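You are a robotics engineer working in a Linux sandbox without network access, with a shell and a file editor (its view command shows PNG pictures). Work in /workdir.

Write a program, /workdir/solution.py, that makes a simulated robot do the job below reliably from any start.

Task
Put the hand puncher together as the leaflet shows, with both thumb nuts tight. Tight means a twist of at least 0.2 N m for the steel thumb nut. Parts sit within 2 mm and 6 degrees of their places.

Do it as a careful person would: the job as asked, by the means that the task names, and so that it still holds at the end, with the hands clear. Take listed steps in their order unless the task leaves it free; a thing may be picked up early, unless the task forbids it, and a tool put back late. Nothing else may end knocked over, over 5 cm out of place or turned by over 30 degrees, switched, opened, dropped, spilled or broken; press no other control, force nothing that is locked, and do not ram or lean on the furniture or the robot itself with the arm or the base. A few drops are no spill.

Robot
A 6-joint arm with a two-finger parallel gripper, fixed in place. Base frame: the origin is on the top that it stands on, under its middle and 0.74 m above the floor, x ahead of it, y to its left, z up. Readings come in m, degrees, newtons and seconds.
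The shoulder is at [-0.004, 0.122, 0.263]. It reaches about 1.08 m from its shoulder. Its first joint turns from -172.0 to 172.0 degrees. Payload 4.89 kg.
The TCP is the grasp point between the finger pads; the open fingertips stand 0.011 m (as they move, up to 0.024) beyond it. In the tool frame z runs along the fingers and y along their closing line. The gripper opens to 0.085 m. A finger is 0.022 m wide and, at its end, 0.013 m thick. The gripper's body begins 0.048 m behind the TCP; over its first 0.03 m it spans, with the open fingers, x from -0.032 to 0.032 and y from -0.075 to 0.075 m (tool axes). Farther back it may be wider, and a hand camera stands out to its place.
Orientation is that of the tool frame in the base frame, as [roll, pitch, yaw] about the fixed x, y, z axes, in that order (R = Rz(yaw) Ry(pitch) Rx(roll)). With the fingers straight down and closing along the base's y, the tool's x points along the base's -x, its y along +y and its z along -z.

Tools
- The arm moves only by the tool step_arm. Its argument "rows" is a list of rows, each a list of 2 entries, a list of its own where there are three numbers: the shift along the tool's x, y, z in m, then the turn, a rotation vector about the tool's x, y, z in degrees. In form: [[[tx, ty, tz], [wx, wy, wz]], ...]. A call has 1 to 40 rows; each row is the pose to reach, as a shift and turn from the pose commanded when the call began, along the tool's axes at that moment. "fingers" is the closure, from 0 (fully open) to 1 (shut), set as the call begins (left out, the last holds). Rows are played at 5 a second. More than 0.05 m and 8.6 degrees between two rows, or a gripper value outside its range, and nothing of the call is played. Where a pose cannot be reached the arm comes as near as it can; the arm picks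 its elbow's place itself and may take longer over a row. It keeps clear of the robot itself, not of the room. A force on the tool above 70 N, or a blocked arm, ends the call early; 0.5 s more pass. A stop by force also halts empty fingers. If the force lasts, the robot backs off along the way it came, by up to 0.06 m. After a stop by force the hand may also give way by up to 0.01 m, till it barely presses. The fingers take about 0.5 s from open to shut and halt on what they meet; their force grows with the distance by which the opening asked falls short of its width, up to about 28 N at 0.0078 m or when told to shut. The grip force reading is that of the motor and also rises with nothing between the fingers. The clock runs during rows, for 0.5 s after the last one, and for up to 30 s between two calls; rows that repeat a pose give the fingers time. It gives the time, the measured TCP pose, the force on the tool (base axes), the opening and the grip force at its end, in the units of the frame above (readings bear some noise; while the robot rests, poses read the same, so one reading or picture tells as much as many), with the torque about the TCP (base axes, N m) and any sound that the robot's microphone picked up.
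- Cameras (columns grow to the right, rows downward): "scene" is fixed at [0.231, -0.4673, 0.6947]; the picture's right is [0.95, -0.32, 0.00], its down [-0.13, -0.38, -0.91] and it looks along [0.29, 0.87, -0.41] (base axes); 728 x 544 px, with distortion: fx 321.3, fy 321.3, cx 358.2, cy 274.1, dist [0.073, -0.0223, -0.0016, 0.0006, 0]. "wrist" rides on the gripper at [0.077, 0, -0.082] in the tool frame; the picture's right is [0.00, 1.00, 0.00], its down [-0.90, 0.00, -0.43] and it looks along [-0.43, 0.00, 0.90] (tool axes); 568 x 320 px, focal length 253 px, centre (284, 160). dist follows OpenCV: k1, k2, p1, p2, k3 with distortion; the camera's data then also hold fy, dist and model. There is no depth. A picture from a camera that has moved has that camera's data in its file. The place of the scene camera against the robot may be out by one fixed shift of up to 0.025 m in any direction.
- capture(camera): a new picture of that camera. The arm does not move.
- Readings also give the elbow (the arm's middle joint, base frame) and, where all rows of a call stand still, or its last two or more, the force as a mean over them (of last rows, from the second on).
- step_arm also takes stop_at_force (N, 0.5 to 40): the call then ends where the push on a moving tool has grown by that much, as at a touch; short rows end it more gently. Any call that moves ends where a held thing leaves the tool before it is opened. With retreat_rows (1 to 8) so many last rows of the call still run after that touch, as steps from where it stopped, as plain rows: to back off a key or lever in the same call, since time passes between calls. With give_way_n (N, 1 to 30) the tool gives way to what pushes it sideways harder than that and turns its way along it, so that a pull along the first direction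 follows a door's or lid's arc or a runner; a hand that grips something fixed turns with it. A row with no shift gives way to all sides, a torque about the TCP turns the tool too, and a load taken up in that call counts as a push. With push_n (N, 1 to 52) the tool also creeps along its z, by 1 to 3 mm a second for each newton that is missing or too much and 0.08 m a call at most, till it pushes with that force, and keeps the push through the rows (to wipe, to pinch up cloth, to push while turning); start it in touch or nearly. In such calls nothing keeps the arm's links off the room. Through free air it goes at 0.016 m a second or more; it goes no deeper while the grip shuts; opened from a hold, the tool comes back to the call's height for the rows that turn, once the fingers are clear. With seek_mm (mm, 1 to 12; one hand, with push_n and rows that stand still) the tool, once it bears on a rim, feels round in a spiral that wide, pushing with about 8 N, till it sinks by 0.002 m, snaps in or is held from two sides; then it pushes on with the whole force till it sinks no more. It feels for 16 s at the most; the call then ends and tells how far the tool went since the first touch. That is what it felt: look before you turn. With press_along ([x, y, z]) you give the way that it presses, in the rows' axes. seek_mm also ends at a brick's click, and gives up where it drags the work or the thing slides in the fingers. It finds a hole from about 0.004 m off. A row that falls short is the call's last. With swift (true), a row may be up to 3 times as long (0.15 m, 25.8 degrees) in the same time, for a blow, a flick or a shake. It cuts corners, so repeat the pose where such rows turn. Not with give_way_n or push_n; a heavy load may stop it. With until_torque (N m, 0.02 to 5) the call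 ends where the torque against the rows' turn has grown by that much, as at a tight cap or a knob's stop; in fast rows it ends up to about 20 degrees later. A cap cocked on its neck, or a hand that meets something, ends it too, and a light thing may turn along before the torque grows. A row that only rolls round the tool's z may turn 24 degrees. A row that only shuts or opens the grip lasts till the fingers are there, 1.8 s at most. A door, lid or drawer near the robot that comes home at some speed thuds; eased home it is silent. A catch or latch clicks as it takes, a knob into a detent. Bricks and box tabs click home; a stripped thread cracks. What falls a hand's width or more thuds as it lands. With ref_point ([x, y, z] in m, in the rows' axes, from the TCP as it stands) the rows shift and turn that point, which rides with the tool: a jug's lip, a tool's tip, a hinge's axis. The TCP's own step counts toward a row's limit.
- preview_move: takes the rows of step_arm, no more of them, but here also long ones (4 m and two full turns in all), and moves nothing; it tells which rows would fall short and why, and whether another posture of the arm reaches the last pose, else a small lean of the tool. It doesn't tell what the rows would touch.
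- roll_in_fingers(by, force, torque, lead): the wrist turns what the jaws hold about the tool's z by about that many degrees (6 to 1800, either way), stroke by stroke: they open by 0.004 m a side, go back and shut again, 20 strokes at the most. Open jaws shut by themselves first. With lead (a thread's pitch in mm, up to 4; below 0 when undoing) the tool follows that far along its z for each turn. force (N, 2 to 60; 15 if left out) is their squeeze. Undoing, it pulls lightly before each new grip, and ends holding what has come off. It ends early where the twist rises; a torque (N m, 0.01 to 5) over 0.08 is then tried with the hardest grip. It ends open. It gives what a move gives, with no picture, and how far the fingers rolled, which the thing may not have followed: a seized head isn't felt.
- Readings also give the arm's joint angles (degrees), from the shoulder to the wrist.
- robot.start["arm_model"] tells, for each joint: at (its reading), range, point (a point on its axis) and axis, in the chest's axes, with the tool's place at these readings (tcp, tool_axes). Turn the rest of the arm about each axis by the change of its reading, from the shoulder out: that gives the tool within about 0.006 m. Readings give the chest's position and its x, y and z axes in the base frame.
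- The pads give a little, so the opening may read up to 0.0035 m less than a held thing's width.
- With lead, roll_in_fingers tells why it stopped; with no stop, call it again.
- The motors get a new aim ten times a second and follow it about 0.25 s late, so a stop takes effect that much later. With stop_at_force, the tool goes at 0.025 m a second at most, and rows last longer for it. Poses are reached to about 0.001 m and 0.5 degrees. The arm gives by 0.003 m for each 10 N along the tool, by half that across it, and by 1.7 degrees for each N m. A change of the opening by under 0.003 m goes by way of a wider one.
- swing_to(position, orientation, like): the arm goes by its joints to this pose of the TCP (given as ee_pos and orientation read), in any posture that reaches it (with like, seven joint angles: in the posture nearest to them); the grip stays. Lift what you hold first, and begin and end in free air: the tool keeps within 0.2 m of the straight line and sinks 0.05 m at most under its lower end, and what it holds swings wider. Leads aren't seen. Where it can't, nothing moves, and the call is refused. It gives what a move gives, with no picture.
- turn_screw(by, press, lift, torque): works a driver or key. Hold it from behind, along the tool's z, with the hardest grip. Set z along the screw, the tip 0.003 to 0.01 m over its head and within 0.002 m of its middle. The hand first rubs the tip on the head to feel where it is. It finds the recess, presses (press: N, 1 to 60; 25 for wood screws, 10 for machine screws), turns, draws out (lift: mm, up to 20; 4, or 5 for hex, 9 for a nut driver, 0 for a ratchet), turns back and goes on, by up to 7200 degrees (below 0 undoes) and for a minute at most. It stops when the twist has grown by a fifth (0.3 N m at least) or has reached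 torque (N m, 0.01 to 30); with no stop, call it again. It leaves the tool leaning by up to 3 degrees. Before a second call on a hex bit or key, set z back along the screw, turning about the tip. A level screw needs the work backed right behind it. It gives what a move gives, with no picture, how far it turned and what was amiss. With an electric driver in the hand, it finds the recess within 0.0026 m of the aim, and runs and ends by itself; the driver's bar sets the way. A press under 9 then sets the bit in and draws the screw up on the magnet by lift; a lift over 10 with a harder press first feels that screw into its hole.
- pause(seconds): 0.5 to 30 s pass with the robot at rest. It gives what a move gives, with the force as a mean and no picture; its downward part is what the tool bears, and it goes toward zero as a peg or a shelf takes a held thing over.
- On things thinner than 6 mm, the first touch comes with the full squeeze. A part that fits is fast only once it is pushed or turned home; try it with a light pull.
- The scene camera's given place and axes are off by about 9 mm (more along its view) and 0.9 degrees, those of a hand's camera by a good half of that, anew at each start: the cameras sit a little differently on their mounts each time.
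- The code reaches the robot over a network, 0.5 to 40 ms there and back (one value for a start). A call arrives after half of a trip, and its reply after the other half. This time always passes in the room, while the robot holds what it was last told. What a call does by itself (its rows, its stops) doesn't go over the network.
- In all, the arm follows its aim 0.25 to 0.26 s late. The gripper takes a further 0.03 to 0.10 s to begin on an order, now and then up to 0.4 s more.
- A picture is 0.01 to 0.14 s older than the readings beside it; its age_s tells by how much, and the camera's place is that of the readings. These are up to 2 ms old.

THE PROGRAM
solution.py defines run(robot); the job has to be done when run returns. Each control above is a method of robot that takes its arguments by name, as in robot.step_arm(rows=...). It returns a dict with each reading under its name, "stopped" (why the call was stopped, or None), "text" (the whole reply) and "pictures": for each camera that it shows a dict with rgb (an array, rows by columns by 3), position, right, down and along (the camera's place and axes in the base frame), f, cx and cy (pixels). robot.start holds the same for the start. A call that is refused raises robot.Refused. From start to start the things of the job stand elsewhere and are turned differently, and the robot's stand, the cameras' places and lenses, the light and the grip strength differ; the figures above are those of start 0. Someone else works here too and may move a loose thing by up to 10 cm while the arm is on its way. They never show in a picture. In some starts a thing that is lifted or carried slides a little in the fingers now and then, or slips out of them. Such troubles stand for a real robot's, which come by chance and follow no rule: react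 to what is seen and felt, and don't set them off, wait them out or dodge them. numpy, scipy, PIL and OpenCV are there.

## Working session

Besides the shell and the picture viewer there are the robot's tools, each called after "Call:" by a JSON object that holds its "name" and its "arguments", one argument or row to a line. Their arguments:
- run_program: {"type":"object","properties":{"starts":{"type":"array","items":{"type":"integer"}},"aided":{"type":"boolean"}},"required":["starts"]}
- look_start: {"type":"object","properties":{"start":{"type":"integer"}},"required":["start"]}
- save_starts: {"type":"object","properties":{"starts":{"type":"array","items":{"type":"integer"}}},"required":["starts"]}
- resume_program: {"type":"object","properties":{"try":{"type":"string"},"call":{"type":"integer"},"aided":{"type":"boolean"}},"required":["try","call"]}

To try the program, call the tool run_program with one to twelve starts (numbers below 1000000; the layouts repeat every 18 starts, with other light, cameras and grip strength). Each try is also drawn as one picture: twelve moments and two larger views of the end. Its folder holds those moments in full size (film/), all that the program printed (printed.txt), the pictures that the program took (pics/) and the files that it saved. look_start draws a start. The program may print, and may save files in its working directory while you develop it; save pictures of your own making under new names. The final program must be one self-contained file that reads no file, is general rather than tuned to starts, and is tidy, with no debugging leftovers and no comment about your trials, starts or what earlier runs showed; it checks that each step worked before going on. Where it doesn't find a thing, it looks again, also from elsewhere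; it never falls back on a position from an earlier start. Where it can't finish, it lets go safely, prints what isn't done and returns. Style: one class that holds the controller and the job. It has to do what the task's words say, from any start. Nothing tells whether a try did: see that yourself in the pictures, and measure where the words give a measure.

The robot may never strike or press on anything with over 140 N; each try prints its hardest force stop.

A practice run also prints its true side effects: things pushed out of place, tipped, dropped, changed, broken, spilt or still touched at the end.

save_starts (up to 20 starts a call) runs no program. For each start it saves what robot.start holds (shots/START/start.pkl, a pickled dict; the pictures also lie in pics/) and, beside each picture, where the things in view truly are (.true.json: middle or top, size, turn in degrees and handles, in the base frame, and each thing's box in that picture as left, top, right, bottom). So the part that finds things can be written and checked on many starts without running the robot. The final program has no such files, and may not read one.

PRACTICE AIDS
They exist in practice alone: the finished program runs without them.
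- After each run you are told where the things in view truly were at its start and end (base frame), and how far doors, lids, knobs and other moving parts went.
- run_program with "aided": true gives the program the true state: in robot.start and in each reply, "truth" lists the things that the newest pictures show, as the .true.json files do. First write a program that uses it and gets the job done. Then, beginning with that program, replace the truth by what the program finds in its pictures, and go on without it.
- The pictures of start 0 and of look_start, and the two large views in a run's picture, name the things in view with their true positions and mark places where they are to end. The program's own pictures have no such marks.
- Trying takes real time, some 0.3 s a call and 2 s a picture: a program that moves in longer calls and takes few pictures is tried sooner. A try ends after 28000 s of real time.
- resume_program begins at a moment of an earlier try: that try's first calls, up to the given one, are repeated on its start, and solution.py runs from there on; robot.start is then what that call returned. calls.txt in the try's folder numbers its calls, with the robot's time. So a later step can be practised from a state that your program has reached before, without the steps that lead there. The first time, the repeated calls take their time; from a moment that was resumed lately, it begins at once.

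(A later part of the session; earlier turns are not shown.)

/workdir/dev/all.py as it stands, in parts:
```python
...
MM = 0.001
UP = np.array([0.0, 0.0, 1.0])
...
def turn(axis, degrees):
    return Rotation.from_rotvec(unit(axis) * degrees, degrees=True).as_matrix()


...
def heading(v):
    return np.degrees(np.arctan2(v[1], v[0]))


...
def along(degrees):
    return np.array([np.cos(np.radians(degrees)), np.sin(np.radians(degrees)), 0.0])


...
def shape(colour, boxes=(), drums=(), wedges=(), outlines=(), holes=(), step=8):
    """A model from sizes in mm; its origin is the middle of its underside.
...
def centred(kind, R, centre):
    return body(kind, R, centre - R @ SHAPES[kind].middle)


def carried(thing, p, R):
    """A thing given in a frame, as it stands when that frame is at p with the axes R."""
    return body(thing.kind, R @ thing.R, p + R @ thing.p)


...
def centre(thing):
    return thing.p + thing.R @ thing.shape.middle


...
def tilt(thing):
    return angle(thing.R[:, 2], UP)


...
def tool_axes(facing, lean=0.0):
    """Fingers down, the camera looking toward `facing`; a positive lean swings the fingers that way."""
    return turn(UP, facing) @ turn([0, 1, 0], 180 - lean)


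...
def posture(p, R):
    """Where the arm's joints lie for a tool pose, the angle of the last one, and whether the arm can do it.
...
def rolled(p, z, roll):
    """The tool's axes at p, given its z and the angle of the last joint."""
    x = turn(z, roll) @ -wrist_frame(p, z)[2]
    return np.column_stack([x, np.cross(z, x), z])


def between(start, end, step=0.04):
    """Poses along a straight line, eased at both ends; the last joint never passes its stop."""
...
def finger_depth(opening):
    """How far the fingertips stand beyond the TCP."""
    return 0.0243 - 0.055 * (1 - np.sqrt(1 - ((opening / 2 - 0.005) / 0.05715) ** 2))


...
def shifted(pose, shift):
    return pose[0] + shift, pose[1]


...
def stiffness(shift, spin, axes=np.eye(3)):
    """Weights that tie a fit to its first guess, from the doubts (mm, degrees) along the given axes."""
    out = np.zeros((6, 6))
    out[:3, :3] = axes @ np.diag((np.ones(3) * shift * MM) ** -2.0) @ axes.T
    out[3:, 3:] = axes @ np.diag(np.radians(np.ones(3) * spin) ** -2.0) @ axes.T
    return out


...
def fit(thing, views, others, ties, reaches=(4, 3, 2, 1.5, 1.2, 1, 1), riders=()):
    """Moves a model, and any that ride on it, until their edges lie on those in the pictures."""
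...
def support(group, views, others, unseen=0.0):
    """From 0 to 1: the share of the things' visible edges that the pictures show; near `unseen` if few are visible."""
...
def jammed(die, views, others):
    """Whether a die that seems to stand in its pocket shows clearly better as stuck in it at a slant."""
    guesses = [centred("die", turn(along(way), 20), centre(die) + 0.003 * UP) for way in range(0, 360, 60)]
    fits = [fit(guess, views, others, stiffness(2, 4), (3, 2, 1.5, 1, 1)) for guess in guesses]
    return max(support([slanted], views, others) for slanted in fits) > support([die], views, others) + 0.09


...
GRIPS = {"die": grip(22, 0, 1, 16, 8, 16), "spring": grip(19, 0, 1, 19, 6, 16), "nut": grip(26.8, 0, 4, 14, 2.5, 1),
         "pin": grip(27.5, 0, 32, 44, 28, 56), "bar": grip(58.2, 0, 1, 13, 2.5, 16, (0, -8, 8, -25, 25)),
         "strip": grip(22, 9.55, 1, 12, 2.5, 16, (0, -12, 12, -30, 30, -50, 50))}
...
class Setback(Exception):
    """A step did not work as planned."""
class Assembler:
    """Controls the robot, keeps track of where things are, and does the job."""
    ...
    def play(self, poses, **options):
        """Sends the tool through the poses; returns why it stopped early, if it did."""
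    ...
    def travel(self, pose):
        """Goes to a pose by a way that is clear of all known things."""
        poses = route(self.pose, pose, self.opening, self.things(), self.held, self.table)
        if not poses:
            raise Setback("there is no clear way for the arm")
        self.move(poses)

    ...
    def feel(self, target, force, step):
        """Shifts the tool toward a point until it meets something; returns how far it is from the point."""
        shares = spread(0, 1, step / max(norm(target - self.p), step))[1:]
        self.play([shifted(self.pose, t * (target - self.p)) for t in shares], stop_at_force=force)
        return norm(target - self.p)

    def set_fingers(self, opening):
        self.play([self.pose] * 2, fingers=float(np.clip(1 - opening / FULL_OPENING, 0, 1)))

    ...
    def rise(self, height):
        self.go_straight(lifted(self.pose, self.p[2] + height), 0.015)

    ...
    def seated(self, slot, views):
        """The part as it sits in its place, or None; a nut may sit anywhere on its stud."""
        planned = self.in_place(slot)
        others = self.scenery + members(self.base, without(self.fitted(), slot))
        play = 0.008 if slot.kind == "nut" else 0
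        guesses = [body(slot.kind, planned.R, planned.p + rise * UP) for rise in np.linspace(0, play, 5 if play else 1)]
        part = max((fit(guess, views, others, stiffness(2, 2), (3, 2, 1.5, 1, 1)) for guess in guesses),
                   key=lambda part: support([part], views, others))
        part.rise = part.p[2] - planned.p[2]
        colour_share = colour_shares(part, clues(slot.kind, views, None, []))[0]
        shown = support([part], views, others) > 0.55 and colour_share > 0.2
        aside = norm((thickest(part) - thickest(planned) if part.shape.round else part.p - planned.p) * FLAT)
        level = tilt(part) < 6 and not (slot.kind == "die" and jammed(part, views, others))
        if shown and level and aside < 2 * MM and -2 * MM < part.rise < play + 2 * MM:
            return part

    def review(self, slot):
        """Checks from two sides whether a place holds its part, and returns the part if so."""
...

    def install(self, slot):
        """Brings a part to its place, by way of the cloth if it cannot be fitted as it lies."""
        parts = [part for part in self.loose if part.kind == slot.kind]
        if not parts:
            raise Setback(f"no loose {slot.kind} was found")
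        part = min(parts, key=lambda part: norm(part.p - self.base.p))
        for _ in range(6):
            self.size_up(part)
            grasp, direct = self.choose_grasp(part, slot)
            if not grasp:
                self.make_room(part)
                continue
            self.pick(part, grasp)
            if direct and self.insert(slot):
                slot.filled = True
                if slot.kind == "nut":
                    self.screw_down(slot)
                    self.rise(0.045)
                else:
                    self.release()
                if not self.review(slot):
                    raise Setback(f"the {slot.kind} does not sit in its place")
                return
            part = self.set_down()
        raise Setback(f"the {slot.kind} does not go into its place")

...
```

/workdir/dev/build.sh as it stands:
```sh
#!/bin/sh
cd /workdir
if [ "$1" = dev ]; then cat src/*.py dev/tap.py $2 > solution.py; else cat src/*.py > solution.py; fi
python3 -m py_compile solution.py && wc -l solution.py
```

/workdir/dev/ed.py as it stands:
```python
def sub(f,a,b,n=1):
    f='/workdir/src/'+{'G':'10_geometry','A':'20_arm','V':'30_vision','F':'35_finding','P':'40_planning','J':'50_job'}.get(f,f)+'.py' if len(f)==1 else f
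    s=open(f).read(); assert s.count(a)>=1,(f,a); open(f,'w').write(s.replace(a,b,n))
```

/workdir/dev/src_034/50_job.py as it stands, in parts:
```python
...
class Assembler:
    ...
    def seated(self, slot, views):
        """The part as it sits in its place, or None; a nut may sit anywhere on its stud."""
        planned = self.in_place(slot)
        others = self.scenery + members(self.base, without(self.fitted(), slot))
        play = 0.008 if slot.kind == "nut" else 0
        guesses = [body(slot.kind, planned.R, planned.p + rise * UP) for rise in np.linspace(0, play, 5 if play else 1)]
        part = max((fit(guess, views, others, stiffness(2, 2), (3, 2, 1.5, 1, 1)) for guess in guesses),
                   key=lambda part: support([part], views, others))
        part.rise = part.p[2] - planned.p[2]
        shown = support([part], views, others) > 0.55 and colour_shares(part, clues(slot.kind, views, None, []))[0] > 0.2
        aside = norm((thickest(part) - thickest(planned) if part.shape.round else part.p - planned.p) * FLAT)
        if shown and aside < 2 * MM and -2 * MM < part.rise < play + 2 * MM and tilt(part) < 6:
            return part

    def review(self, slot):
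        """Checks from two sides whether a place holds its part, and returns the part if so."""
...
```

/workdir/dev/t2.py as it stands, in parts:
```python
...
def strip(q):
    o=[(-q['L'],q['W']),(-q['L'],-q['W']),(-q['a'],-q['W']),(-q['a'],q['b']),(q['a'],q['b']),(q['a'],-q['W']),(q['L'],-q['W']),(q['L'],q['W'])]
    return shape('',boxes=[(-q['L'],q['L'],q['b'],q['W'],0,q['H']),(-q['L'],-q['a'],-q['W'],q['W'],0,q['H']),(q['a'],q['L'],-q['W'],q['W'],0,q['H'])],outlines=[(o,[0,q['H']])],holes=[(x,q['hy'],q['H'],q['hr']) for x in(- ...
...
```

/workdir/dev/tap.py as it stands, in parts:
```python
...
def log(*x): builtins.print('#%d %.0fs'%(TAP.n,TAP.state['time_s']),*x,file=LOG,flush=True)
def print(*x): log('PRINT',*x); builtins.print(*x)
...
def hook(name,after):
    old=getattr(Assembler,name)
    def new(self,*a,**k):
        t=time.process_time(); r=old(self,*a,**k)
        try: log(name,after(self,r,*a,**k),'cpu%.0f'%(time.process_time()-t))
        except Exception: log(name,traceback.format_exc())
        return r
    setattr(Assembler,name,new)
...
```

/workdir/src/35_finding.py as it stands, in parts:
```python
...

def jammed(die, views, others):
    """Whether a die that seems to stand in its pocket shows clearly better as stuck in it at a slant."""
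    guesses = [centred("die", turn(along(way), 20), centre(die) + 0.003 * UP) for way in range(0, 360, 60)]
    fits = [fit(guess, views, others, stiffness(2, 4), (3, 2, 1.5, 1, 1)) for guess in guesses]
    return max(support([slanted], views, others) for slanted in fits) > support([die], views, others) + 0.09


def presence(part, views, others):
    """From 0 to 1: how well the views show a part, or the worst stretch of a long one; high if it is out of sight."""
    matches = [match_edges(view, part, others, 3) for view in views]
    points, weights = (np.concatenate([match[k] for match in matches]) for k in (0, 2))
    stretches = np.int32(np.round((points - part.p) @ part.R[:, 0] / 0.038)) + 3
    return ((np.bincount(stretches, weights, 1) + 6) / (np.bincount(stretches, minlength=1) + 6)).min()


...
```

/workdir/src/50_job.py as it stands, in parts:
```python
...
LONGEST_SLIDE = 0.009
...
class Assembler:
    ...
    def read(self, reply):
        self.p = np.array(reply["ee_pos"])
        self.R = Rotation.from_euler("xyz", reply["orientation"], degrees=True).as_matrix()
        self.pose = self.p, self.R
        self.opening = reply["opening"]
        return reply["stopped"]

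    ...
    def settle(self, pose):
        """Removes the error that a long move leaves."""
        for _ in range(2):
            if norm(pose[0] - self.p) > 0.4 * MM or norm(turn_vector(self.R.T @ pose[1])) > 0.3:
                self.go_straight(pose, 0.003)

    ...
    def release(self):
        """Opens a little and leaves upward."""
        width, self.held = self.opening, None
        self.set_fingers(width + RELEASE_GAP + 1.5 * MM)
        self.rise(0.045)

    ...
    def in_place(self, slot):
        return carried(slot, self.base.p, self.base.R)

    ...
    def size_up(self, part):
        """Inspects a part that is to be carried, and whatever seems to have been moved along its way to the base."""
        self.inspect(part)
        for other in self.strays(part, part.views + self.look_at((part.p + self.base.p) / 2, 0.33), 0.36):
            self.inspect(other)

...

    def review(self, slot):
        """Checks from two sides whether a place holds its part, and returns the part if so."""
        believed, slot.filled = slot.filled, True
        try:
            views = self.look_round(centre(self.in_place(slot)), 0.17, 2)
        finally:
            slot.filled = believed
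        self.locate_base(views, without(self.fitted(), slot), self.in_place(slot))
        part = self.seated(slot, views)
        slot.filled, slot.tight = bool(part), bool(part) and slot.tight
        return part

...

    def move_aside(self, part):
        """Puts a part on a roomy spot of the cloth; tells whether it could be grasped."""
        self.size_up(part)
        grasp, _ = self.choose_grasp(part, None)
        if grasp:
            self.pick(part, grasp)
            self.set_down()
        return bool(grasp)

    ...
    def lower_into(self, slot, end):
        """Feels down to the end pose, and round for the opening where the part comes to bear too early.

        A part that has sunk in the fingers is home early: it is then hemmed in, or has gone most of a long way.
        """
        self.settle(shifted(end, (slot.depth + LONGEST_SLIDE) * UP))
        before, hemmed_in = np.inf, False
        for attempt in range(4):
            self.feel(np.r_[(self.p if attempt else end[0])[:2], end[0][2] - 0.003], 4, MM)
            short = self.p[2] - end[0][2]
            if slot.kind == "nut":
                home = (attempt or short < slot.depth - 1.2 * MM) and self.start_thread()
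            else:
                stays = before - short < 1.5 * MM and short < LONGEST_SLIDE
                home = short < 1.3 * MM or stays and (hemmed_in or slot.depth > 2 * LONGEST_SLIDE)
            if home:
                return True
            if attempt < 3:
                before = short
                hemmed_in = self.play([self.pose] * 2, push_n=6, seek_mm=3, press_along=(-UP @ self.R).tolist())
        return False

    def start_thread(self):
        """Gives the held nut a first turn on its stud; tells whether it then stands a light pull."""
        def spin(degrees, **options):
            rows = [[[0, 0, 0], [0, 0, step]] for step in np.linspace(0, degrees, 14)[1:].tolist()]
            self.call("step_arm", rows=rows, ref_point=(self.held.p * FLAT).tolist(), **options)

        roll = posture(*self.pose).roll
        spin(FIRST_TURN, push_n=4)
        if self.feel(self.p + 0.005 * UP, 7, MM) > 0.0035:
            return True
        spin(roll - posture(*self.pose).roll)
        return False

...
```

```bash
cd /workdir/dev; cat > /tmp/e.py <<'E'
from ed import *
sub('J','''        level = tilt(part) < 6 and not (slot.kind == "die" and jammed(part, views, others))
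        if shown and level and aside < 2 * MM and -2 * MM < part.rise < play + 2 * MM:
            return part
''','''        if shown and aside < 2 * MM and -2 * MM < part.rise < play + 2 * MM and tilt(part) < 6:
            part.stuck = slot.kind == "die" and jammed(part, views, others)
            return part
''')
sub('J','''                if not self.review(slot):
                    raise Setback(f"the {slot.kind} does not sit in its place")
                return
''','''                self.confirm(slot)
                return
''')
sub('J','''    def install(self, slot):
''','''    def press_flat(self, part):
        """Pushes a part down into its place with the fingertips together."""
        gap = 0.004
        aim = part.p + (part.shape.size[2] + finger_depth(gap)) * UP
        self.set_fingers(gap)
        self.travel((aim + 0.02 * UP, rolled(aim, -UP, posture(*self.pose).roll)))
        self.feel(aim - 0.003 * UP, 10, 0.002)
        self.rise(0.045)

    def confirm(self, slot):
        """Checks that a part sits in its place, and presses it flat if it is stuck there at a slant."""
        part = self.review(slot)
        if part and part.stuck:
            self.press_flat(part)
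            part = self.review(slot)
        if not part or part.stuck:
            raise Setback(f"the {slot.kind} does not sit in its place")

    def install(self, slot):
''')
E
PYTHONPATH=.:$PYTHONPATH python3 /tmp/e.py; cat > lab10.py <<'E'

_li=Assembler.lower_into
TILT=iter([24,-24])
def lower_into(self,slot,end):
    r=_li(self,slot,end)
    if r and slot.kind=='die':
        t=next(TILT,0)
        c=centre(carried(self.held,*self.pose)); Q=turn(self.R[:,1],t)
        self.play([shifted(self.pose,.009*UP)]*2)
        c=c+.009*UP
        pose=(c+Q@(self.p-c),Q@self.R)
        self.play(between(self.pose,pose,.003)+[pose])
        self.feel(self.p-.009*UP,5,.001)
    return r
Assembler.lower_into=lower_into
_seated=Assembler.seated
def seated(self,slot,views):
    r=_seated(self,slot,views); log('STUCK',r and r.stuck,[(u['centre'],u['tilt']) for u in TAP.truth if u['name']=='punch die']); return r
Assembler.seated=seated
hook('press_flat',lambda s,r,p:'')
def assemble(self):
    for slot in self.slots[:2]:
        if not slot.filled: self.install(slot)
Assembler.assemble=assemble
MOST_STALLS=2
E
./build.sh dev dev/lab10.py
```

```text
2013 solution.py
```

Call:
{"name": "run_program", "arguments": {
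  "starts": [179,180,181],
  "aided": true
}}

```text
start 179: the program ran to its end; ended at 275 s after 134 calls; force stops 0; side effects: none; picture: runs/049_start179/film.png
truly, at the start (base frame, m): hand punch base middle [0.501, 0.112, 0.027], turned 130.0 degrees; stop strip middle [1.074, 0.167, 0.013], turned 42.0 degrees; guide bar middle [0.93, 0.039, 0.016], turned 180.0 degrees; punch die middle [0.9, -0.033, 0.009], turned 97.0 degrees; rubber spring middle [0.799, 0.168, 0.019], turned -75.0 degrees; punch pin middle [0.958, -0.054, 0.024], turned 45.0 degrees; punch die middle [0.616, -0.067, 0.009], turned -123.0 degrees; rubber spring middle [0.819, 0.228, 0.01], turned 2.0 degrees; punch pin middle [0.742, 0.14, 0.033], turned -25.0 degrees; steel thumb nut middle [0.668, 0.0, 0.008], turned 132.0 degrees; steel thumb nut middle [0.665, 0.198, 0.008], turned -26.0 degrees
truly, at the end (base frame, m): hand punch base middle [0.501, 0.112, 0.027], turned 130.0 degrees; stop strip middle [1.074, 0.167, 0.013], turned 42.0 degrees; guide bar middle [0.93, 0.039, 0.016], turned 180.0 degrees; punch die middle [0.957, -0.104, 0.009], turned 98.0 degrees; rubber spring middle [0.799, 0.168, 0.019], turned -75.0 degrees; punch pin middle [0.958, -0.054, 0.024], turned 45.0 degrees; punch die middle [0.535, 0.096, 0.023], turned -115.0 degrees; rubber spring middle [0.819, 0.228, 0.01], turned 2.0 degrees; punch pin middle [0.742, 0.14, 0.033], turned -25.0 degrees; steel thumb nut middle [0.668, 0.0, 0.008], turned 132.0 degrees; steel thumb nut middle [0.665, 0.198, 0.008], turned -26.0 degrees; plate cleaner cap middle [0.55, -0.37, 0.231], turned -165.0 degrees; plate cleaner flip lid middle [0.558, -0.399, 0.254], turned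 to 125.0 degrees (shut 0.0, open 140.0)
truly, parts that move: plate cleaner flip lid turns from 0 (shut) to 140 (open) degrees: 125 at the start, 125 to 125 on the way, 125 at the end
Setback: the die does not sit in its place.
Setback: the die is not between the fingers.
Not done: fit a die, fit a strip, fit a bar, fit a nut, fit a nut, fit a spring, fit a spring, fit a pin, fit a pin, tighten a nut, tighten a nut.

start 180: the program ran to its end; ended at 304 s after 139 calls; force stops 0; side effects: none; picture: runs/049_start180/film.png
truly, at the start (base frame, m): hand punch base middle [0.455, 0.092, 0.027], turned 171.0 degrees; stop strip middle [0.936, 0.106, 0.016], turned 177.0 degrees; guide bar middle [0.974, -0.001, 0.016], turned 162.0 degrees; punch die middle [0.801, -0.056, 0.009], turned -116.0 degrees; rubber spring middle [0.584, -0.001, 0.01], turned -10.0 degrees; punch pin middle [0.955, 0.212, 0.024], turned -128.0 degrees; punch die middle [1.091, 0.12, 0.009], turned -179.0 degrees; rubber spring middle [0.669, 0.118, 0.01], turned -77.0 degrees; punch pin middle [0.833, 0.208, 0.016], turned 176.0 degrees; steel thumb nut middle [0.692, -0.003, 0.008], turned 80.0 degrees; steel thumb nut middle [0.616, 0.134, 0.008], turned 78.0 degrees
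truly, at the end (base frame, m): hand punch base middle [0.455, 0.092, 0.027], turned 171.0 degrees; stop strip middle [0.936, 0.106, 0.016], turned 177.0 degrees; guide bar middle [0.974, -0.001, 0.016], turned 162.0 degrees; punch die middle [0.491, 0.101, 0.02], turned -88.0 degrees; rubber spring middle [0.584, -0.001, 0.01], turned -10.0 degrees; punch pin middle [0.955, 0.212, 0.024], turned -128.0 degrees; punch die middle [1.091, 0.12, 0.009], turned -179.0 degrees; rubber spring middle [0.669, 0.118, 0.01], turned -77.0 degrees; punch pin middle [0.833, 0.208, 0.016], turned 176.0 degrees; steel thumb nut middle [0.692, -0.003, 0.008], turned 80.0 degrees; steel thumb nut middle [0.616, 0.134, 0.008], turned 78.0 degrees
truly, parts that move: plate cleaner flip lid turns from 0 (shut) to 140 (open) degrees: 125 at the start, 125 to 125 on the way, 125 at the end
Setback: the die does not sit in its place.
Setback: the fingers did not close on the die.
Not done: fit a die, fit a die, fit a strip, fit a bar, fit a nut, fit a nut, fit a spring, fit a spring, fit a pin, fit a pin, tighten a nut, tighten a nut.

start 181: the program ran to its end; ended at 316 s after 154 calls; force stops 0; side effects: none; picture: runs/049_start181/film.png
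truly, at the start (base frame, m): hand punch base middle [0.49, 0.054, 0.027], turned 173.0 degrees; stop strip middle [0.997, 0.084, 0.015], turned -38.0 degrees; guide bar middle [0.934, -0.113, 0.014], turned 153.0 degrees; punch die middle [0.791, -0.079, 0.018], turned 62.0 degrees; rubber spring middle [0.779, -0.13, 0.01], turned 40.0 degrees; punch pin middle [0.527, -0.077, 0.024], turned 56.0 degrees; punch die middle [0.869, 0.126, 0.009], turned -144.0 degrees; rubber spring middle [0.612, -0.14, 0.01], turned 113.0 degrees; punch pin middle [0.65, -0.041, 0.014], turned -93.0 degrees; steel thumb nut middle [0.666, -0.105, 0.008], turned 69.0 degrees; steel thumb nut middle [0.793, 0.069, 0.017], turned -83.0 degrees
truly, at the end (base frame, m): hand punch base middle [0.49, 0.054, 0.027], turned 173.0 degrees; stop strip middle [0.997, 0.084, 0.015], turned -38.0 degrees; guide bar middle [0.934, -0.113, 0.014], turned 153.0 degrees; punch die middle [0.527, 0.064, 0.023], turned 73.0 degrees; rubber spring middle [0.779, -0.13, 0.01], turned 40.0 degrees; punch pin middle [0.527, -0.077, 0.024], turned 56.0 degrees; punch die middle [0.459, 0.073, 0.02], turned -150.0 degrees; rubber spring middle [0.612, -0.14, 0.01], turned 113.0 degrees; punch pin middle [0.65, -0.041, 0.014], turned -93.0 degrees; steel thumb nut middle [0.666, -0.105, 0.008], turned 69.0 degrees; steel thumb nut middle [0.793, 0.069, 0.017], turned -83.0 degrees
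truly, parts that move: plate cleaner flip lid turns from 0 (shut) to 140 (open) degrees: 125 at the start, 125 to 125 on the way, 125 at the end
Setback: stopped in row 3: the held thing left the tool; the commanded pose is now the measured one.
Not done: fit a strip, fit a bar, fit a nut, fit a nut, fit a spring, fit a spring, fit a pin, fit a pin, tighten a nut, tighten a nut.
```

```bash
cd /workdir; for s in 179 180 181; do echo == $s; grep -v "survey\|route\|strays\|overview\|calibrate\|locate_base" runs/049_start$s/log.txt | cut -c1-200; done
```

```text
== 179
#35 87s inspect die 0.86 t0/0 d[0.7 -1.0 -0.5] r0.62 cpu1
#37 91s choose_grasp direct True lean 0 slant 0 open 36 cost 0.01 cpu0
#45 103s see_held [ 0.37 -0.05 -0.61] [ 0.01 -2.5   0.  ] model: die t0/0 d[0.0 -0.9 -0.5] open 22.2 cpu0
#45 103s pick support 0.61 open 22.2 cpu0
#48 111s see_held [-0.23  0.03  1.4 ] [-0.   -1.19 -0.  ] model: die t0/0 d[0.8 -0.9 0.3] open 22.2 cpu0
#52 120s     step_arm seek stopped in row 2: it sank and bears again, or is held from two sides;   [ 0.   1.1 -0.6]
#53 121s lower_into True [ 0.56 -0.63 -0.4 ] cpu0
#63 136s seated ok | support 0.69 colour 0.77 !!die t0/22 d[0.4 -1.1 -2.0] off [ 0.71 -0.8   1.13] cpu0
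#63 136s STUCK True [([0.9, -0.033, 0.009], 0), ([0.535, 0.096, 0.023], 22)]
#67 146s press_flat  cpu0
#72 152s seated ok | support 0.74 colour 0.75 !!die t0/22 d[0.3 -0.9 -2.8] off [ 0.69 -0.87  0.33] cpu0
#72 152s STUCK True [([0.9, -0.033, 0.009], 0), ([0.535, 0.096, 0.023], 22)]
#72 152s PRINT Setback: the die does not sit in its place.
#86 176s seated None | support 0.49 colour 0.00 !!die t0/22 d[-44.8 50.8 -5.9] off [-0.45 -0.63 -2.79] cpu0
#86 176s STUCK None [([0.9, -0.033, 0.009], 0), ([0.535, 0.096, 0.023], 22)]
#90 182s seated ok | support 0.66 colour 0.77 !!die t1/22 d[0.3 -1.1 -2.0] off [ 0.81 -0.84  1.07] cpu0
#90 182s STUCK True [([0.9, -0.033, 0.009], 0), ([0.535, 0.096, 0.023], 22)]
#122 251s inspect die 0.85 t0/0 d[-0.4 -0.3 -0.5] r0.90 cpu1
#124 254s choose_grasp direct True lean 0 slant 0 open 36 cost 0.01 cpu0
#130 266s PRINT Setback: the die is not between the fingers.
#134 275s PRINT Not done: fit a die, fit a strip, fit a bar, fit a nut, fit a nut, fit a spring, fit a spring, fit a pin, fit a pin, tighten a nut, tighten a nut.
== 180
#49 128s inspect die 0.84 t0/0 d[-0.2 -0.8 -0.5] r0.80 cpu1
#51 131s choose_grasp direct True lean 0 slant 0 open 36 cost 0.16 cpu1
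#59 144s see_held [ 0.06  0.07 -0.78] [-0.    0.43  0.  ] model: die t0/0 d[-0.3 0.4 -0.5] open 22.1 cpu0
#59 144s pick support 0.73 open 22.1 cpu0
#62 155s see_held [-1.11  0.14  1.11] [ 0.02  1.99 -0.  ] model: die t0/0 d[-0.3 -0.1 0.4] open 22.1 cpu0
#66 168s     step_arm seek stopped in row 2: it sank and bears again, or is held from two sides;   [-0.2  0.8 -1.3]
#67 169s lower_into True [ 1.07  1.17 -0.28] cpu0
#77 184s seated None | support 0.51 colour 0.63 !!die t1/29 d[-0.1 -1.5 -3.1] off [ 0.2  -0.7  -0.05] cpu0
#77 184s STUCK None [([0.491, 0.102, 0.023], 29), ([1.091, 0.12, 0.009], 0)]
#77 184s PRINT Setback: the die does not sit in its place.
#90 204s seated None | support 0.50 colour 0.00 !!die t0/29 d[-67.7 9.4 -5.5] off [-0.62 -0.25 -2.4 ] cpu0
#90 204s STUCK None [([0.491, 0.102, 0.023], 29), ([1.091, 0.12, 0.009], 0)]
#94 210s seated None | support 0.49 colour 0.71 !!die t0/29 d[0.1 -1.1 -4.3] off [ 0.22 -0.17 -1.18] cpu0
#94 210s STUCK None [([0.491, 0.102, 0.023], 29), ([1.091, 0.12, 0.009], 0)]
#126 281s inspect !!die 0.66 t0/29 d[-0.3 -0.2 3.5] r0.50 cpu1
#128 285s choose_grasp direct True lean 0 slant 0 open 36 cost 0.02 cpu0
#135 296s PRINT Setback: the fingers did not close on the die.
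#139 304s PRINT Not done: fit a die, fit a die, fit a strip, fit a bar, fit a nut, fit a nut, fit a spring, fit a spring, fit a pin, fit a pin, tighten a nut, tighten a nut.
== 181
#35 87s inspect die 0.85 t0/0 d[-0.1 -0.7 -0.5] r0.79 cpu1
#37 90s choose_grasp direct True lean 0 slant 0 open 36 cost 0.01 cpu0
#45 102s see_held [-0.03  0.08 -0.22] [-0.  -2.1 -0. ] model: die t0/0 d[0.0 -0.8 -0.5] open 21.2 cpu0
#45 102s pick support 0.65 open 21.2 cpu0
#48 114s see_held [ 0.8   0.03 -0.55] [-0.   -1.79  0.  ] model: die t0/0 d[-0.5 -0.9 -0.2] open 21.2 cpu0
#51 121s lower_into True [ 0.25 -0.07 -0.39] cpu0
#61 136s seated ok | support 0.62 colour 0.82 !!die t0/24 d[-0.1 -1.8 -2.8] off [ 0.17 -0.63  0.34] cpu0
#61 136s STUCK True [([0.526, 0.065, 0.023], 24), ([0.869, 0.126, 0.009], 0)]
#65 144s     step_arm  stopped in row 3: the held thing left the tool; the commanded pose is   [ 0.  -0.3  0. ]
#65 144s PRINT Setback: stopped in row 3: the held thing left the tool; the commanded pose is now the measured one.
#78 166s seated None | support 0.50 colour 0.00 !!die t0/22 d[-68.9 8.6 -6.1] off [-0.6  -0.23 -3.05] cpu0
#78 166s STUCK None [([0.527, 0.064, 0.023], 22), ([0.869, 0.126, 0.009], 0)]
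#82 171s seated ok | support 0.60 colour 0.79 !!die t0/22 d[-1.0 -0.9 -2.8] off [-0.11 -1.05  0.3 ] cpu0
#82 171s STUCK True [([0.527, 0.064, 0.023], 22), ([0.869, 0.126, 0.009], 0)]
#114 240s inspect die 0.86 t0/0 d[0.1 -0.2 -0.5] r0.88 cpu2
#116 245s choose_grasp direct True lean 3 slant 3 open 36 cost 0.37 cpu2
#124 258s see_held [-1.55 -0.03  1.43] [-0.    0.85  0.  ] model: die t0/0 d[-0.4 0.0 -0.5] open 21.4 cpu0
#124 258s pick support 0.72 open 21.4 cpu0
#128 271s see_held [-0.85 -0.02  0.95] [-0.02  1.31  0.  ] model: die t0/1 d[-0.1 0.2 -0.2] open 21.4 cpu0
#131 278s lower_into True [-0.25 -0.24 -0.31] cpu0
#141 294s seated ok | support 0.74 colour 0.78 !!die t1/18 d[0.1 -0.7 -2.5] off [-0.31 -1.67 -0.39] cpu0
#141 294s STUCK True [([0.527, 0.064, 0.023], 22), ([0.458, 0.072, 0.022], 18)]
#145 304s press_flat  cpu0
#150 310s seated ok | support 0.88 colour 0.76 die t0/0 d[-0.1 -0.1 -1.4] off [ 0.3   0.11 -1.32] cpu0
#150 310s STUCK False [([0.527, 0.064, 0.023], 22), ([0.459, 0.073, 0.02], 0)]
#154 316s PRINT Not done: fit a strip, fit a bar, fit a nut, fit a nut, fit a spring, fit a spring, fit a pin, fit a pin, tighten a nut, tighten a nut.
```

```bash
cd /workdir/dev; cat > /tmp/e.py <<'E'
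from ed import *
import re
s=open('/workdir/src/35_finding.py').read()
a=s.index('def jammed('); b=s.index('def presence(')
s=s[:a]+'''def slanted(die, views, others):
    """A die as stuck in its pocket at a slant, if the views show that clearly better than one that sits flat."""
    guesses = [centred("die", turn(along(way), 22), centre(die) + 0.003 * UP) for way in range(0, 360, 60)]
    fits = [fit(die, views, others, stiffness(2, 2), (3, 2, 1.5, 1, 1))]
    fits += [fit(guess, views, others, stiffness(2, 4), (3, 2, 1.5, 1, 1)) for guess in guesses]
    scores = [support([part], views, others) for part in fits]
    if max(scores) > max(scores[0] + 0.09, 0.7):
        return fits[np.argmax(scores)]


'''+s[b:]
open('/workdir/src/35_finding.py','w').write(s)
s=open('/workdir/src/50_job.py').read()
a=s.index('    def press_flat('); b=s.index('    def install(')
s=s[:a]+s[b:]
open('/workdir/src/50_job.py','w').write(s)
sub('J','''            part.stuck = slot.kind == "die" and jammed(part, views, others)
''','')
sub('J','''                self.confirm(slot)
                return
''','''                if not self.review(slot):
                    raise Setback(f"the {slot.kind} does not sit in its place")
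                return
''')
sub('J','''    def review(self, slot):
        """Checks from two sides whether a place holds its part, and returns the part if so."""
''','''    def review(self, slot, remedies=2):
        """Checks from two sides whether a place holds its part, and returns the part if so; rights a stuck die."""
''')
sub('J','''        part = self.seated(slot, views)
        slot.filled, slot.tight''','''        stuck = slot.kind == "die" and slanted(self.in_place(slot), views, [self.base])
        if stuck and remedies:
            self.square_up(slot, heading(stuck.R[:, 2]))
            return self.review(slot, remedies - 1)
        part = self.seated(slot, views)
        slot.filled, slot.tight''')
sub('J','''    def start_thread(self):
''','''    def square_up(self, slot, lean):
        """Squeezes a part in its place along the heading toward which it leans, so that it straightens and drops in."""
        spec = GRIPS[slot.kind]
        aim = self.in_place(slot).p + (spec.lowest + finger_depth(spec.width)) * UP
        pose = min(((aim, tool_axes(lean + side)) for side in (90, -90)), key=lambda pose: abs(posture(*pose).roll))
        self.set_fingers(spec.width + 0.018)
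        self.travel(shifted(pose, 0.025 * UP))
        self.settle(shifted(pose, 0.025 * UP))
        if self.feel(aim, 6, 0.003) < 0.004:
            self.set_fingers(0)
        self.release()

    def start_thread(self):
''')
E
PYTHONPATH=.:$PYTHONPATH python3 /tmp/e.py; sed -i "s/log('STUCK',r and r.stuck,/log('DIES',/; s/hook('press_flat',lambda s,r,p:'')/hook('square_up',lambda s,r,p,l:'%.0f %s'%(l,[(u['centre'],u['tilt']) for u in TAP.truth if u['name']=='punch die']))/" lab10.py; ./build.sh dev dev/lab10.py
```

```text
2014 solution.py
```

Call:
{"name": "run_program", "arguments": {
  "starts": [179,180,181,178],
  "aided": true
}}

```text
start 179: the program ran to its end; ended at 384 s after 195 calls; force stops 0; side effects: none; picture: runs/050_start179/film.png
truly, at the start (base frame, m): hand punch base middle [0.501, 0.112, 0.027], turned 130.0 degrees; stop strip middle [1.074, 0.167, 0.013], turned 42.0 degrees; guide bar middle [0.93, 0.039, 0.016], turned 180.0 degrees; punch die middle [0.9, -0.033, 0.009], turned 97.0 degrees; rubber spring middle [0.799, 0.168, 0.019], turned -75.0 degrees; punch pin middle [0.958, -0.054, 0.024], turned 45.0 degrees; punch die middle [0.616, -0.067, 0.009], turned -123.0 degrees; rubber spring middle [0.819, 0.228, 0.01], turned 2.0 degrees; punch pin middle [0.742, 0.14, 0.033], turned -25.0 degrees; steel thumb nut middle [0.668, 0.0, 0.008], turned 132.0 degrees; steel thumb nut middle [0.665, 0.198, 0.008], turned -26.0 degrees
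truly, at the end (base frame, m): hand punch base middle [0.501, 0.112, 0.027], turned 130.0 degrees; stop strip middle [1.074, 0.167, 0.013], turned 42.0 degrees; guide bar middle [0.93, 0.039, 0.016], turned 180.0 degrees; punch die middle [0.491, 0.148, 0.02], turned 100.0 degrees; rubber spring middle [0.799, 0.168, 0.019], turned -75.0 degrees; punch pin middle [0.958, -0.054, 0.024], turned 45.0 degrees; punch die middle [0.535, 0.096, 0.02], turned -117.0 degrees; rubber spring middle [0.819, 0.228, 0.01], turned 2.0 degrees; punch pin middle [0.742, 0.14, 0.033], turned -25.0 degrees; steel thumb nut middle [0.668, 0.0, 0.008], turned 132.0 degrees; steel thumb nut middle [0.665, 0.198, 0.008], turned -26.0 degrees
truly, parts that move: plate cleaner flip lid turns from 0 (shut) to 140 (open) degrees: 125 at the start, 125 to 125 on the way, 125 at the end
Setback: the die is not between the fingers.
Not done: fit a strip, fit a bar, fit a nut, fit a nut, fit a spring, fit a spring, fit a pin, fit a pin, tighten a nut, tighten a nut.

start 180: the program ran to its end; ended at 505 s after 247 calls; force stops 0; side effects: none; picture: runs/050_start180/film.png
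truly, at the start (base frame, m): hand punch base middle [0.455, 0.092, 0.027], turned 171.0 degrees; stop strip middle [0.936, 0.106, 0.016], turned 177.0 degrees; guide bar middle [0.974, -0.001, 0.016], turned 162.0 degrees; punch die middle [0.801, -0.056, 0.009], turned -116.0 degrees; rubber spring middle [0.584, -0.001, 0.01], turned -10.0 degrees; punch pin middle [0.955, 0.212, 0.024], turned -128.0 degrees; punch die middle [1.091, 0.12, 0.009], turned -179.0 degrees; rubber spring middle [0.669, 0.118, 0.01], turned -77.0 degrees; punch pin middle [0.833, 0.208, 0.016], turned 176.0 degrees; steel thumb nut middle [0.692, -0.003, 0.008], turned 80.0 degrees; steel thumb nut middle [0.616, 0.134, 0.008], turned 78.0 degrees
truly, at the end (base frame, m): hand punch base middle [0.455, 0.092, 0.027], turned 171.0 degrees; stop strip middle [0.936, 0.106, 0.016], turned 177.0 degrees; guide bar middle [0.974, -0.001, 0.016], turned 162.0 degrees; punch die middle [0.491, 0.102, 0.023], turned -105.0 degrees; rubber spring middle [0.584, -0.001, 0.01], turned -10.0 degrees; punch pin middle [0.955, 0.212, 0.024], turned -128.0 degrees; punch die middle [0.424, 0.112, 0.02], turned -156.0 degrees; rubber spring middle [0.669, 0.118, 0.01], turned -77.0 degrees; punch pin middle [0.833, 0.208, 0.016], turned 176.0 degrees; steel thumb nut middle [0.692, -0.003, 0.008], turned 80.0 degrees; steel thumb nut middle [0.616, 0.134, 0.008], turned 78.0 degrees
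truly, parts that move: plate cleaner flip lid turns from 0 (shut) to 140 (open) degrees: 125 at the start, 125 to 125 on the way, 125 at the end
Setback: the die is not between the fingers.
Not done: fit a strip, fit a bar, fit a nut, fit a nut, fit a spring, fit a spring, fit a pin, fit a pin, tighten a nut, tighten a nut.

start 181: the program ran to its end; ended at 366 s after 182 calls; force stops 0; side effects: none; picture: runs/050_start181/film.png
truly, at the start (base frame, m): hand punch base middle [0.49, 0.054, 0.027], turned 173.0 degrees; stop strip middle [0.997, 0.084, 0.015], turned -38.0 degrees; guide bar middle [0.934, -0.113, 0.014], turned 153.0 degrees; punch die middle [0.791, -0.079, 0.018], turned 62.0 degrees; rubber spring middle [0.779, -0.13, 0.01], turned 40.0 degrees; punch pin middle [0.527, -0.077, 0.024], turned 56.0 degrees; punch die middle [0.869, 0.126, 0.009], turned -144.0 degrees; rubber spring middle [0.612, -0.14, 0.01], turned 113.0 degrees; punch pin middle [0.65, -0.041, 0.014], turned -93.0 degrees; steel thumb nut middle [0.666, -0.105, 0.008], turned 69.0 degrees; steel thumb nut middle [0.793, 0.069, 0.017], turned -83.0 degrees
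truly, at the end (base frame, m): hand punch base middle [0.49, 0.054, 0.027], turned 173.0 degrees; stop strip middle [0.997, 0.084, 0.015], turned -38.0 degrees; guide bar middle [0.934, -0.113, 0.014], turned 153.0 degrees; punch die middle [0.526, 0.065, 0.023], turned 79.0 degrees; rubber spring middle [0.779, -0.13, 0.01], turned 40.0 degrees; punch pin middle [0.527, -0.077, 0.024], turned 56.0 degrees; punch die middle [0.458, 0.073, 0.023], turned -148.0 degrees; rubber spring middle [0.612, -0.14, 0.01], turned 113.0 degrees; punch pin middle [0.65, -0.041, 0.014], turned -93.0 degrees; steel thumb nut middle [0.666, -0.105, 0.008], turned 69.0 degrees; steel thumb nut middle [0.793, 0.069, 0.017], turned -83.0 degrees
truly, parts that move: plate cleaner flip lid turns from 0 (shut) to 140 (open) degrees: 125 at the start, 125 to 125 on the way, 125 at the end
Setback: the die is no longer in the fingers.
Not done: fit a strip, fit a bar, fit a nut, fit a nut, fit a spring, fit a spring, fit a pin, fit a pin, tighten a nut, tighten a nut.

start 178: the program ran to its end; ended at 269 s after 135 calls; force stops 0; side effects: none; picture: runs/050_start178/film.png
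truly, at the start (base frame, m): hand punch base middle [0.597, -0.198, 0.027], turned 24.0 degrees; stop strip middle [0.907, -0.499, 0.016], turned 136.0 degrees; guide bar middle [0.88, -0.625, 0.016], turned 165.0 degrees; punch die middle [0.8, -0.369, 0.018], turned 123.0 degrees; rubber spring middle [0.722, -0.242, 0.01], turned 177.0 degrees; punch pin middle [0.742, -0.446, 0.035], turned 136.0 degrees; punch die middle [0.782, -0.469, 0.018], turned -129.0 degrees; rubber spring middle [0.728, -0.551, 0.01], turned -48.0 degrees; punch pin middle [0.615, -0.465, 0.024], turned 42.0 degrees; steel thumb nut middle [0.853, -0.32, 0.017], turned -95.0 degrees; steel thumb nut middle [0.68, -0.407, 0.008], turned -179.0 degrees; plate cleaner cap middle [0.269, -0.58, 0.231], turned 150.0 degrees; plate cleaner flip lid middle [0.254, -0.606, 0.254], turned to 125.0 degrees (shut 0.0, open 140.0); plate cleaner bottle middle [0.269, -0.58, 0.119], turned 150.0 degrees; large printing plate middle [0.155, -0.305, 0.0], turned 135.0 degrees
truly, at the end (base frame, m): hand punch base middle [0.597, -0.198, 0.027], turned 24.0 degrees; stop strip middle [0.907, -0.499, 0.016], turned 136.0 degrees; guide bar middle [0.88, -0.625, 0.016], turned 165.0 degrees; punch die middle [0.572, -0.226, 0.023], turned 104.0 degrees; rubber spring middle [0.722, -0.242, 0.01], turned 177.0 degrees; punch pin middle [0.742, -0.447, 0.035], turned 136.0 degrees; punch die middle [0.635, -0.199, 0.023], turned -151.0 degrees; rubber spring middle [0.728, -0.551, 0.01], turned -48.0 degrees; punch pin middle [0.615, -0.465, 0.024], turned 42.0 degrees; steel thumb nut middle [0.853, -0.32, 0.017], turned -95.0 degrees; steel thumb nut middle [0.68, -0.407, 0.008], turned -179.0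 degrees
truly, parts that move: plate cleaner flip lid turns from 0 (shut) to 140 (open) degrees: 125 at the start, 125 to 125 on the way, 125 at the end
Not done: fit a strip, fit a bar, fit a nut, fit a nut, fit a spring, fit a spring, fit a pin, fit a pin, tighten a nut, tighten a nut.
```

```bash
cd /workdir; for s in 179 180 181 178; do echo == $s; grep  "PRINT\|square_up\|DIES\|seated\|step_arm  \|blocked" runs/050_start$s/log.txt | cut -c1-200; done
```

```text
== 179
#72 158s square_up -43 [([0.9, -0.033, 0.009], 0), ([0.535, 0.096, 0.023], 21)] cpu0
#77 165s seated ok | support 0.86 colour 0.67 die t0/0 d[-0.0 -0.0 -1.5] off [ 0.29  0.16 -1.37] cpu0
#77 165s DIES [([0.9, -0.033, 0.009], 0), ([0.535, 0.096, 0.02], 0)]
#89 187s PRINT Setback: the die is not between the fingers.
#102 208s seated None | support 0.35 colour 0.00 !!die t0/0 d[-44.6 51.4 1.0] off [-0.47  0.01  1.13] cpu0
#102 208s DIES [([0.837, -0.067, 0.009], 0), ([0.535, 0.096, 0.02], 0)]
#106 213s seated ok | support 0.87 colour 0.75 die t1/0 d[-0.3 -0.0 -1.2] off [-0.13  0.17 -1.08] cpu0
#106 213s DIES [([0.837, -0.067, 0.009], 0), ([0.535, 0.096, 0.02], 0)]
#174 350s square_up -76 [([0.491, 0.148, 0.023], 23), ([0.535, 0.096, 0.02], 0)] cpu0
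#186 370s square_up 26 [([0.492, 0.148, 0.022], 19), ([0.535, 0.096, 0.02], 0)] cpu0
#191 376s seated ok | support 0.84 colour 0.76 die t1/0 d[-0.6 -0.4 -0.7] off [-0.56 -0.14 -0.65] cpu0
#191 376s DIES [([0.491, 0.148, 0.02], 0), ([0.535, 0.096, 0.02], 0)]
#195 384s PRINT Not done: fit a strip, fit a bar, fit a nut, fit a nut, fit a spring, fit a spring, fit a pin, fit a pin, tighten a nut, tighten a nut.
== 180
#81 190s square_up 134 [([0.49, 0.102, 0.023], 29), ([1.091, 0.12, 0.009], 0)] cpu0
#93 211s square_up 149 [([0.491, 0.102, 0.024], 32), ([1.091, 0.12, 0.009], 0)] cpu0
#98 217s seated ok | support 0.67 colour 0.59 !!die t1/31 d[-0.8 -1.3 -5.0] off [-0.85 -0.01 -1.9 ] cpu0
#98 217s DIES [([0.491, 0.102, 0.023], 31), ([1.091, 0.12, 0.009], 0)]
#131 290s PRINT Setback: the die is not between the fingers.
#144 311s seated None | support 0.50 colour 0.00 !!die t0/31 d[-68.2 10.1 -6.5] off [-0.83  0.08 -3.43] cpu0
#144 311s DIES [([0.491, 0.102, 0.023], 31), ([0.648, -0.01, 0.009], 0)]
#155 332s square_up 136 [([0.491, 0.102, 0.023], 31), ([0.648, -0.01, 0.009], 0)] cpu0
#167 352s square_up 139 [([0.492, 0.101, 0.024], 34), ([0.648, -0.01, 0.009], 0)] cpu0
#172 358s seated ok | support 0.73 colour 0.79 !!die t1/30 d[-1.6 -0.2 -3.1] off [-1.16  0.74 -0.  ] cpu0
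#172 358s DIES [([0.491, 0.102, 0.023], 30), ([0.648, -0.01, 0.009], 0)]
#238 491s square_up -21 [([0.491, 0.102, 0.023], 30), ([0.424, 0.112, 0.023], 22)] cpu0
#243 497s seated ok | support 0.85 colour 0.75 die t0/0 d[-0.1 -0.7 -0.4] off [ 0.18 -0.45 -0.36] cpu0
#243 497s DIES [([0.491, 0.102, 0.023], 30), ([0.424, 0.112, 0.02], 0)]
#247 505s PRINT Not done: fit a strip, fit a bar, fit a nut, fit a nut, fit a spring, fit a spring, fit a pin, fit a pin, tighten a nut, tighten a nut.
== 181
#46 111s     step_arm  stopped in row 30: the held thing left the tool; the commanded pose is  [-0.4  0.  -0.7]
#46 111s PRINT Setback: the die is no longer in the fingers.
#59 133s seated None | support 0.50 colour 0.00 !!die t0/0 d[-130.9 142.7 7.7] off [-0.59 -0.22 -3.21] cpu0
#59 133s DIES [([0.589, -0.07, 0.009], 0), ([0.869, 0.126, 0.009], 0)]
#63 138s seated None | support 0.49 colour 0.00 !!die t1/0 d[-64.3 134.8 9.8] off [-1.3   0.7  -1.07] cpu0
#63 138s DIES [([0.589, -0.07, 0.009], 0), ([0.869, 0.126, 0.009], 0)]
#129 270s square_up 82 [([0.526, 0.063, 0.023], 23), ([0.869, 0.126, 0.009], 0)] cpu0
#134 276s seated ok | support 0.84 colour 0.74 !!die t2/22 d[0.3 0.6 -1.7] off [0.23 1.45 1.46] cpu0
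#134 276s DIES [([0.526, 0.065, 0.023], 22), ([0.869, 0.126, 0.009], 0)]
#173 353s square_up 68 [([0.526, 0.065, 0.023], 22), ([0.459, 0.074, 0.023], 25)] cpu0
#178 359s seated ok | support 0.86 colour 0.46 !!die t2/23 d[0.5 1.6 -1.5] off [-0.31  1.43  1.62] cpu0
#178 359s DIES [([0.526, 0.065, 0.023], 22), ([0.458, 0.073, 0.023], 23)]
#182 366s PRINT Not done: fit a strip, fit a bar, fit a nut, fit a nut, fit a spring, fit a spring, fit a pin, fit a pin, tighten a nut, tighten a nut.
== 178
#70 151s square_up -153 [([0.573, -0.225, 0.023], 24)] cpu0
#75 158s seated ok | support 0.85 colour 0.76 !!die t1/23 d[-1.5 -0.6 -2.0] off [-1.64 -0.76  1.05] cpu0
#75 158s DIES [([0.572, -0.226, 0.023], 23)]
#113 234s square_up 99 [([0.572, -0.226, 0.023], 23), ([0.635, -0.198, 0.023], 23)] cpu0
#126 256s square_up 104 [([0.572, -0.226, 0.023], 23), ([0.635, -0.198, 0.023], 23)] cpu0
#131 262s seated ok | support 0.74 colour 0.85 !!die t1/23 d[-0.6 2.0 -3.0] off [-0.12  0.79  0.1 ] cpu0
#131 262s DIES [([0.572, -0.226, 0.023], 23), ([0.635, -0.199, 0.023], 23)]
#135 269s PRINT Not done: fit a strip, fit a bar, fit a nut, fit a nut, fit a spring, fit a spring, fit a pin, fit a pin, tighten a nut, tighten a nut.
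```

```bash
cd /workdir; python3 - <<'E'
import glob,re,numpy as np,collections
Z=collections.defaultdict(list)
for f in sorted(glob.glob('runs/0[234]*_start*/log.txt')):
    if f.split('/')[1][:3] in('049','050'): continue
    kind=None; z=None
    for l in open(f):
        m=re.search(r'see_held.*model: (!!)?(\w+)',l)
        if m: kind=m[2]
        m=re.search(r'lower_into (True|False) \[(.*?)\]',l)
        if m:
            z=float(m[2].split()[2]); 
            if m[1]=='True': Z[kind].append(z)
            else: z=None
        if 'seated' in l and z is not None:
            if kind in('die','spring') and z>0.9: print(f.split('/')[1],z,l.strip()[:130])
            z=None
for k,v in Z.items(): print(k,len(v),np.percentile(v,[0,5,50,95,99,100]).round(1))
E
```

```text
020_start73 0.91 #289 890s seated ok | support 0.88 colour 0.78 spring t2/8 d[0.6 -1.8 -0.6] off [ 1.15 -1.33  0.38] cpu0
026_start86 1.83 #209 444s seated ok | support 0.87 colour 0.67 die t1/0 d[0.4 0.3 -0.1] off [-0.26  0.59 -0.01] cpu0
027_start100 0.91 #599 1467s seated ok | support 0.87 colour 0.83 spring t0/0 d[0.1 -0.3 -0.9] off [ 0.12 -0.4  -0.91] cpu0
028_start109 1.11 #277 916s seated ok | support 0.88 colour 0.84 spring t2/0 d[-0.4 -0.3 -0.4] off [ 0.05 -0.81 -0.46] cpu0
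029_start116 1.22 #53 122s seated ok | support 0.82 colour 0.74 die t0/0 d[-0.4 -0.4 -1.5] off [-0.03 -0.42 -1.38] cpu0
031_start131 0.98 #461 1271s seated ok | support 0.86 colour 0.79 spring t1/0 d[0.3 -0.0 -0.7] off [ 0.61 -0.58 -0.72] cpu0
031_start132 1.16 #389 1098s seated ok | support 0.87 colour 0.79 spring t2/7 d[1.6 -0.3 -1.2] off [ 1.39 -0.65 -0.19] cpu0
031_start133 1.04 #117 251s seated ok | support 0.86 colour 0.80 die t1/0 d[0.1 -0.2 -0.9] off [-0.67 -0.56 -0.81] cpu0
031_start134 1.09 #271 858s seated ok | support 0.88 colour 0.85 spring t1/0 d[0.4 0.3 -1.3] off [ 0.71 -0.89 -1.24] cpu0
033_start135 1.1 #418 1440s seated ok | support 0.88 colour 0.83 spring t1/0 d[-0.1 0.1 -0.2] off [-0.09 -0.73 -0.21] cpu0
034_start141 0.95 #53 126s seated ok | support 0.82 colour 0.73 die t0/0 d[0.0 -0.6 -2.0] off [ 0.28 -0.04 -1.95] cpu0
044_start175 1.15 #273 847s seated ok | support 0.88 colour 0.92 spring t4/7 d[0.4 -0.3 -0.1] off [-0.02  0.9   0.87] cpu0
047_start177 1.07 #320 956s seated ok | support 0.88 colour 0.90 spring t2/7 d[-0.4 -0.4 -1.0] off [-0.82  0.05 -0.01] cpu0
047_start179 1.91 #62 141s seated ok | support 0.69 colour 0.79 !!die t0/23 d[0.7 -1.1 -2.2] off [ 0.04 -0.79  0.93] cpu0
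047_start180 1.15 #297 892s seated ok | support 0.88 colour 0.87 spring t1/0 d[-0.2 0.3 -0.7] off [-1.08 -0.57 -0.78] cpu0
047_start181 0.98 #60 136s seated ok | support 0.86 colour 0.50 die t1/0 d[0.2 -0.4 -1.0] off [ 0.37 -0.53 -0.86] cpu0
die 231 [-1.1 -0.7 -0.4  0.1  1.2  1.9]
strip 115 [-1.5 -0.8  0.1  3.2  4.7  4.8]
bar 112 [-1.8 -0.3  0.3  4.4  5.7  6.8]
nut 222 [5.4 6.2 7.1 7.7 8.4 8.8]
spring 212 [-3.  -1.4 -0.5  0.7  1.1  1.2]
pin 212 [-1.5 -0.6  0.2  0.7  3.6  5.6]
```

```bash
cd /workdir/dev; cat > /tmp/e.py <<'E'
from ed import *
s=open('/workdir/src/50_job.py').read()
a=s.index('    def square_up('); b=s.index('    def start_thread(')
s=s[:a]+s[b:]
open('/workdir/src/50_job.py','w').write(s)
sub('J','''    def review(self, slot, remedies=2):
        """Checks from two sides whether a place holds its part, and returns the part if so; rights a stuck die."""
''','''    def review(self, slot):
        """Checks from two sides whether a place holds its part, and returns the part if so; takes a stuck die out."""
''')
sub('J','''        if stuck and remedies:
            self.square_up(slot, heading(stuck.R[:, 2]))
            return self.review(slot, remedies - 1)
        part = self.seated(slot, views)
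''','''        if stuck:
            slot.filled, stuck.views = False, views
            self.lay_out(stuck)
            return None
        part = self.seated(slot, views)
''')
sub('J','''    def move_aside(self, part):
        """Puts a part on a roomy spot of the cloth; tells whether it could be grasped."""
        self.size_up(part)
        grasp''','''    def move_aside(self, part):
        self.size_up(part)
        return self.lay_out(part)

    def lay_out(self, part):
        """Puts a part on a roomy spot of the cloth; tells whether it could be grasped."""
        grasp''')
sub('J','''        A part that has sunk in the fingers is home early: it is then hemmed in, or has gone most of a long way.
''','''        A part that has sunk in the fingers is home early; that is believed where it has gone most of a long way.
''')
sub('J','''        before, hemmed_in = np.inf, False
''','''        before = np.inf
''')
sub('J','''stays and (hemmed_in or slot.depth > 2 * LONGEST_SLIDE)''','''stays and slot.depth > 2 * LONGEST_SLIDE''')
sub('J','''                hemmed_in = self.play(''','''                self.play(''')
E
PYTHONPATH=.:$PYTHONPATH python3 /tmp/e.py; sed -i "s/hook('square_up',lambda s,r,p,l:'%.0f %s'%(l,/hook('lay_out',lambda s,r,p:'%s %s'%(r,/; s/MOST_STALLS=2/MOST_STALLS=4/; s/TILT=iter(\[24,-24\])/TILT=iter([24,0,-24])/" lab10.py; ./build.sh dev dev/lab10.py
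```

```text
2006 solution.py
```

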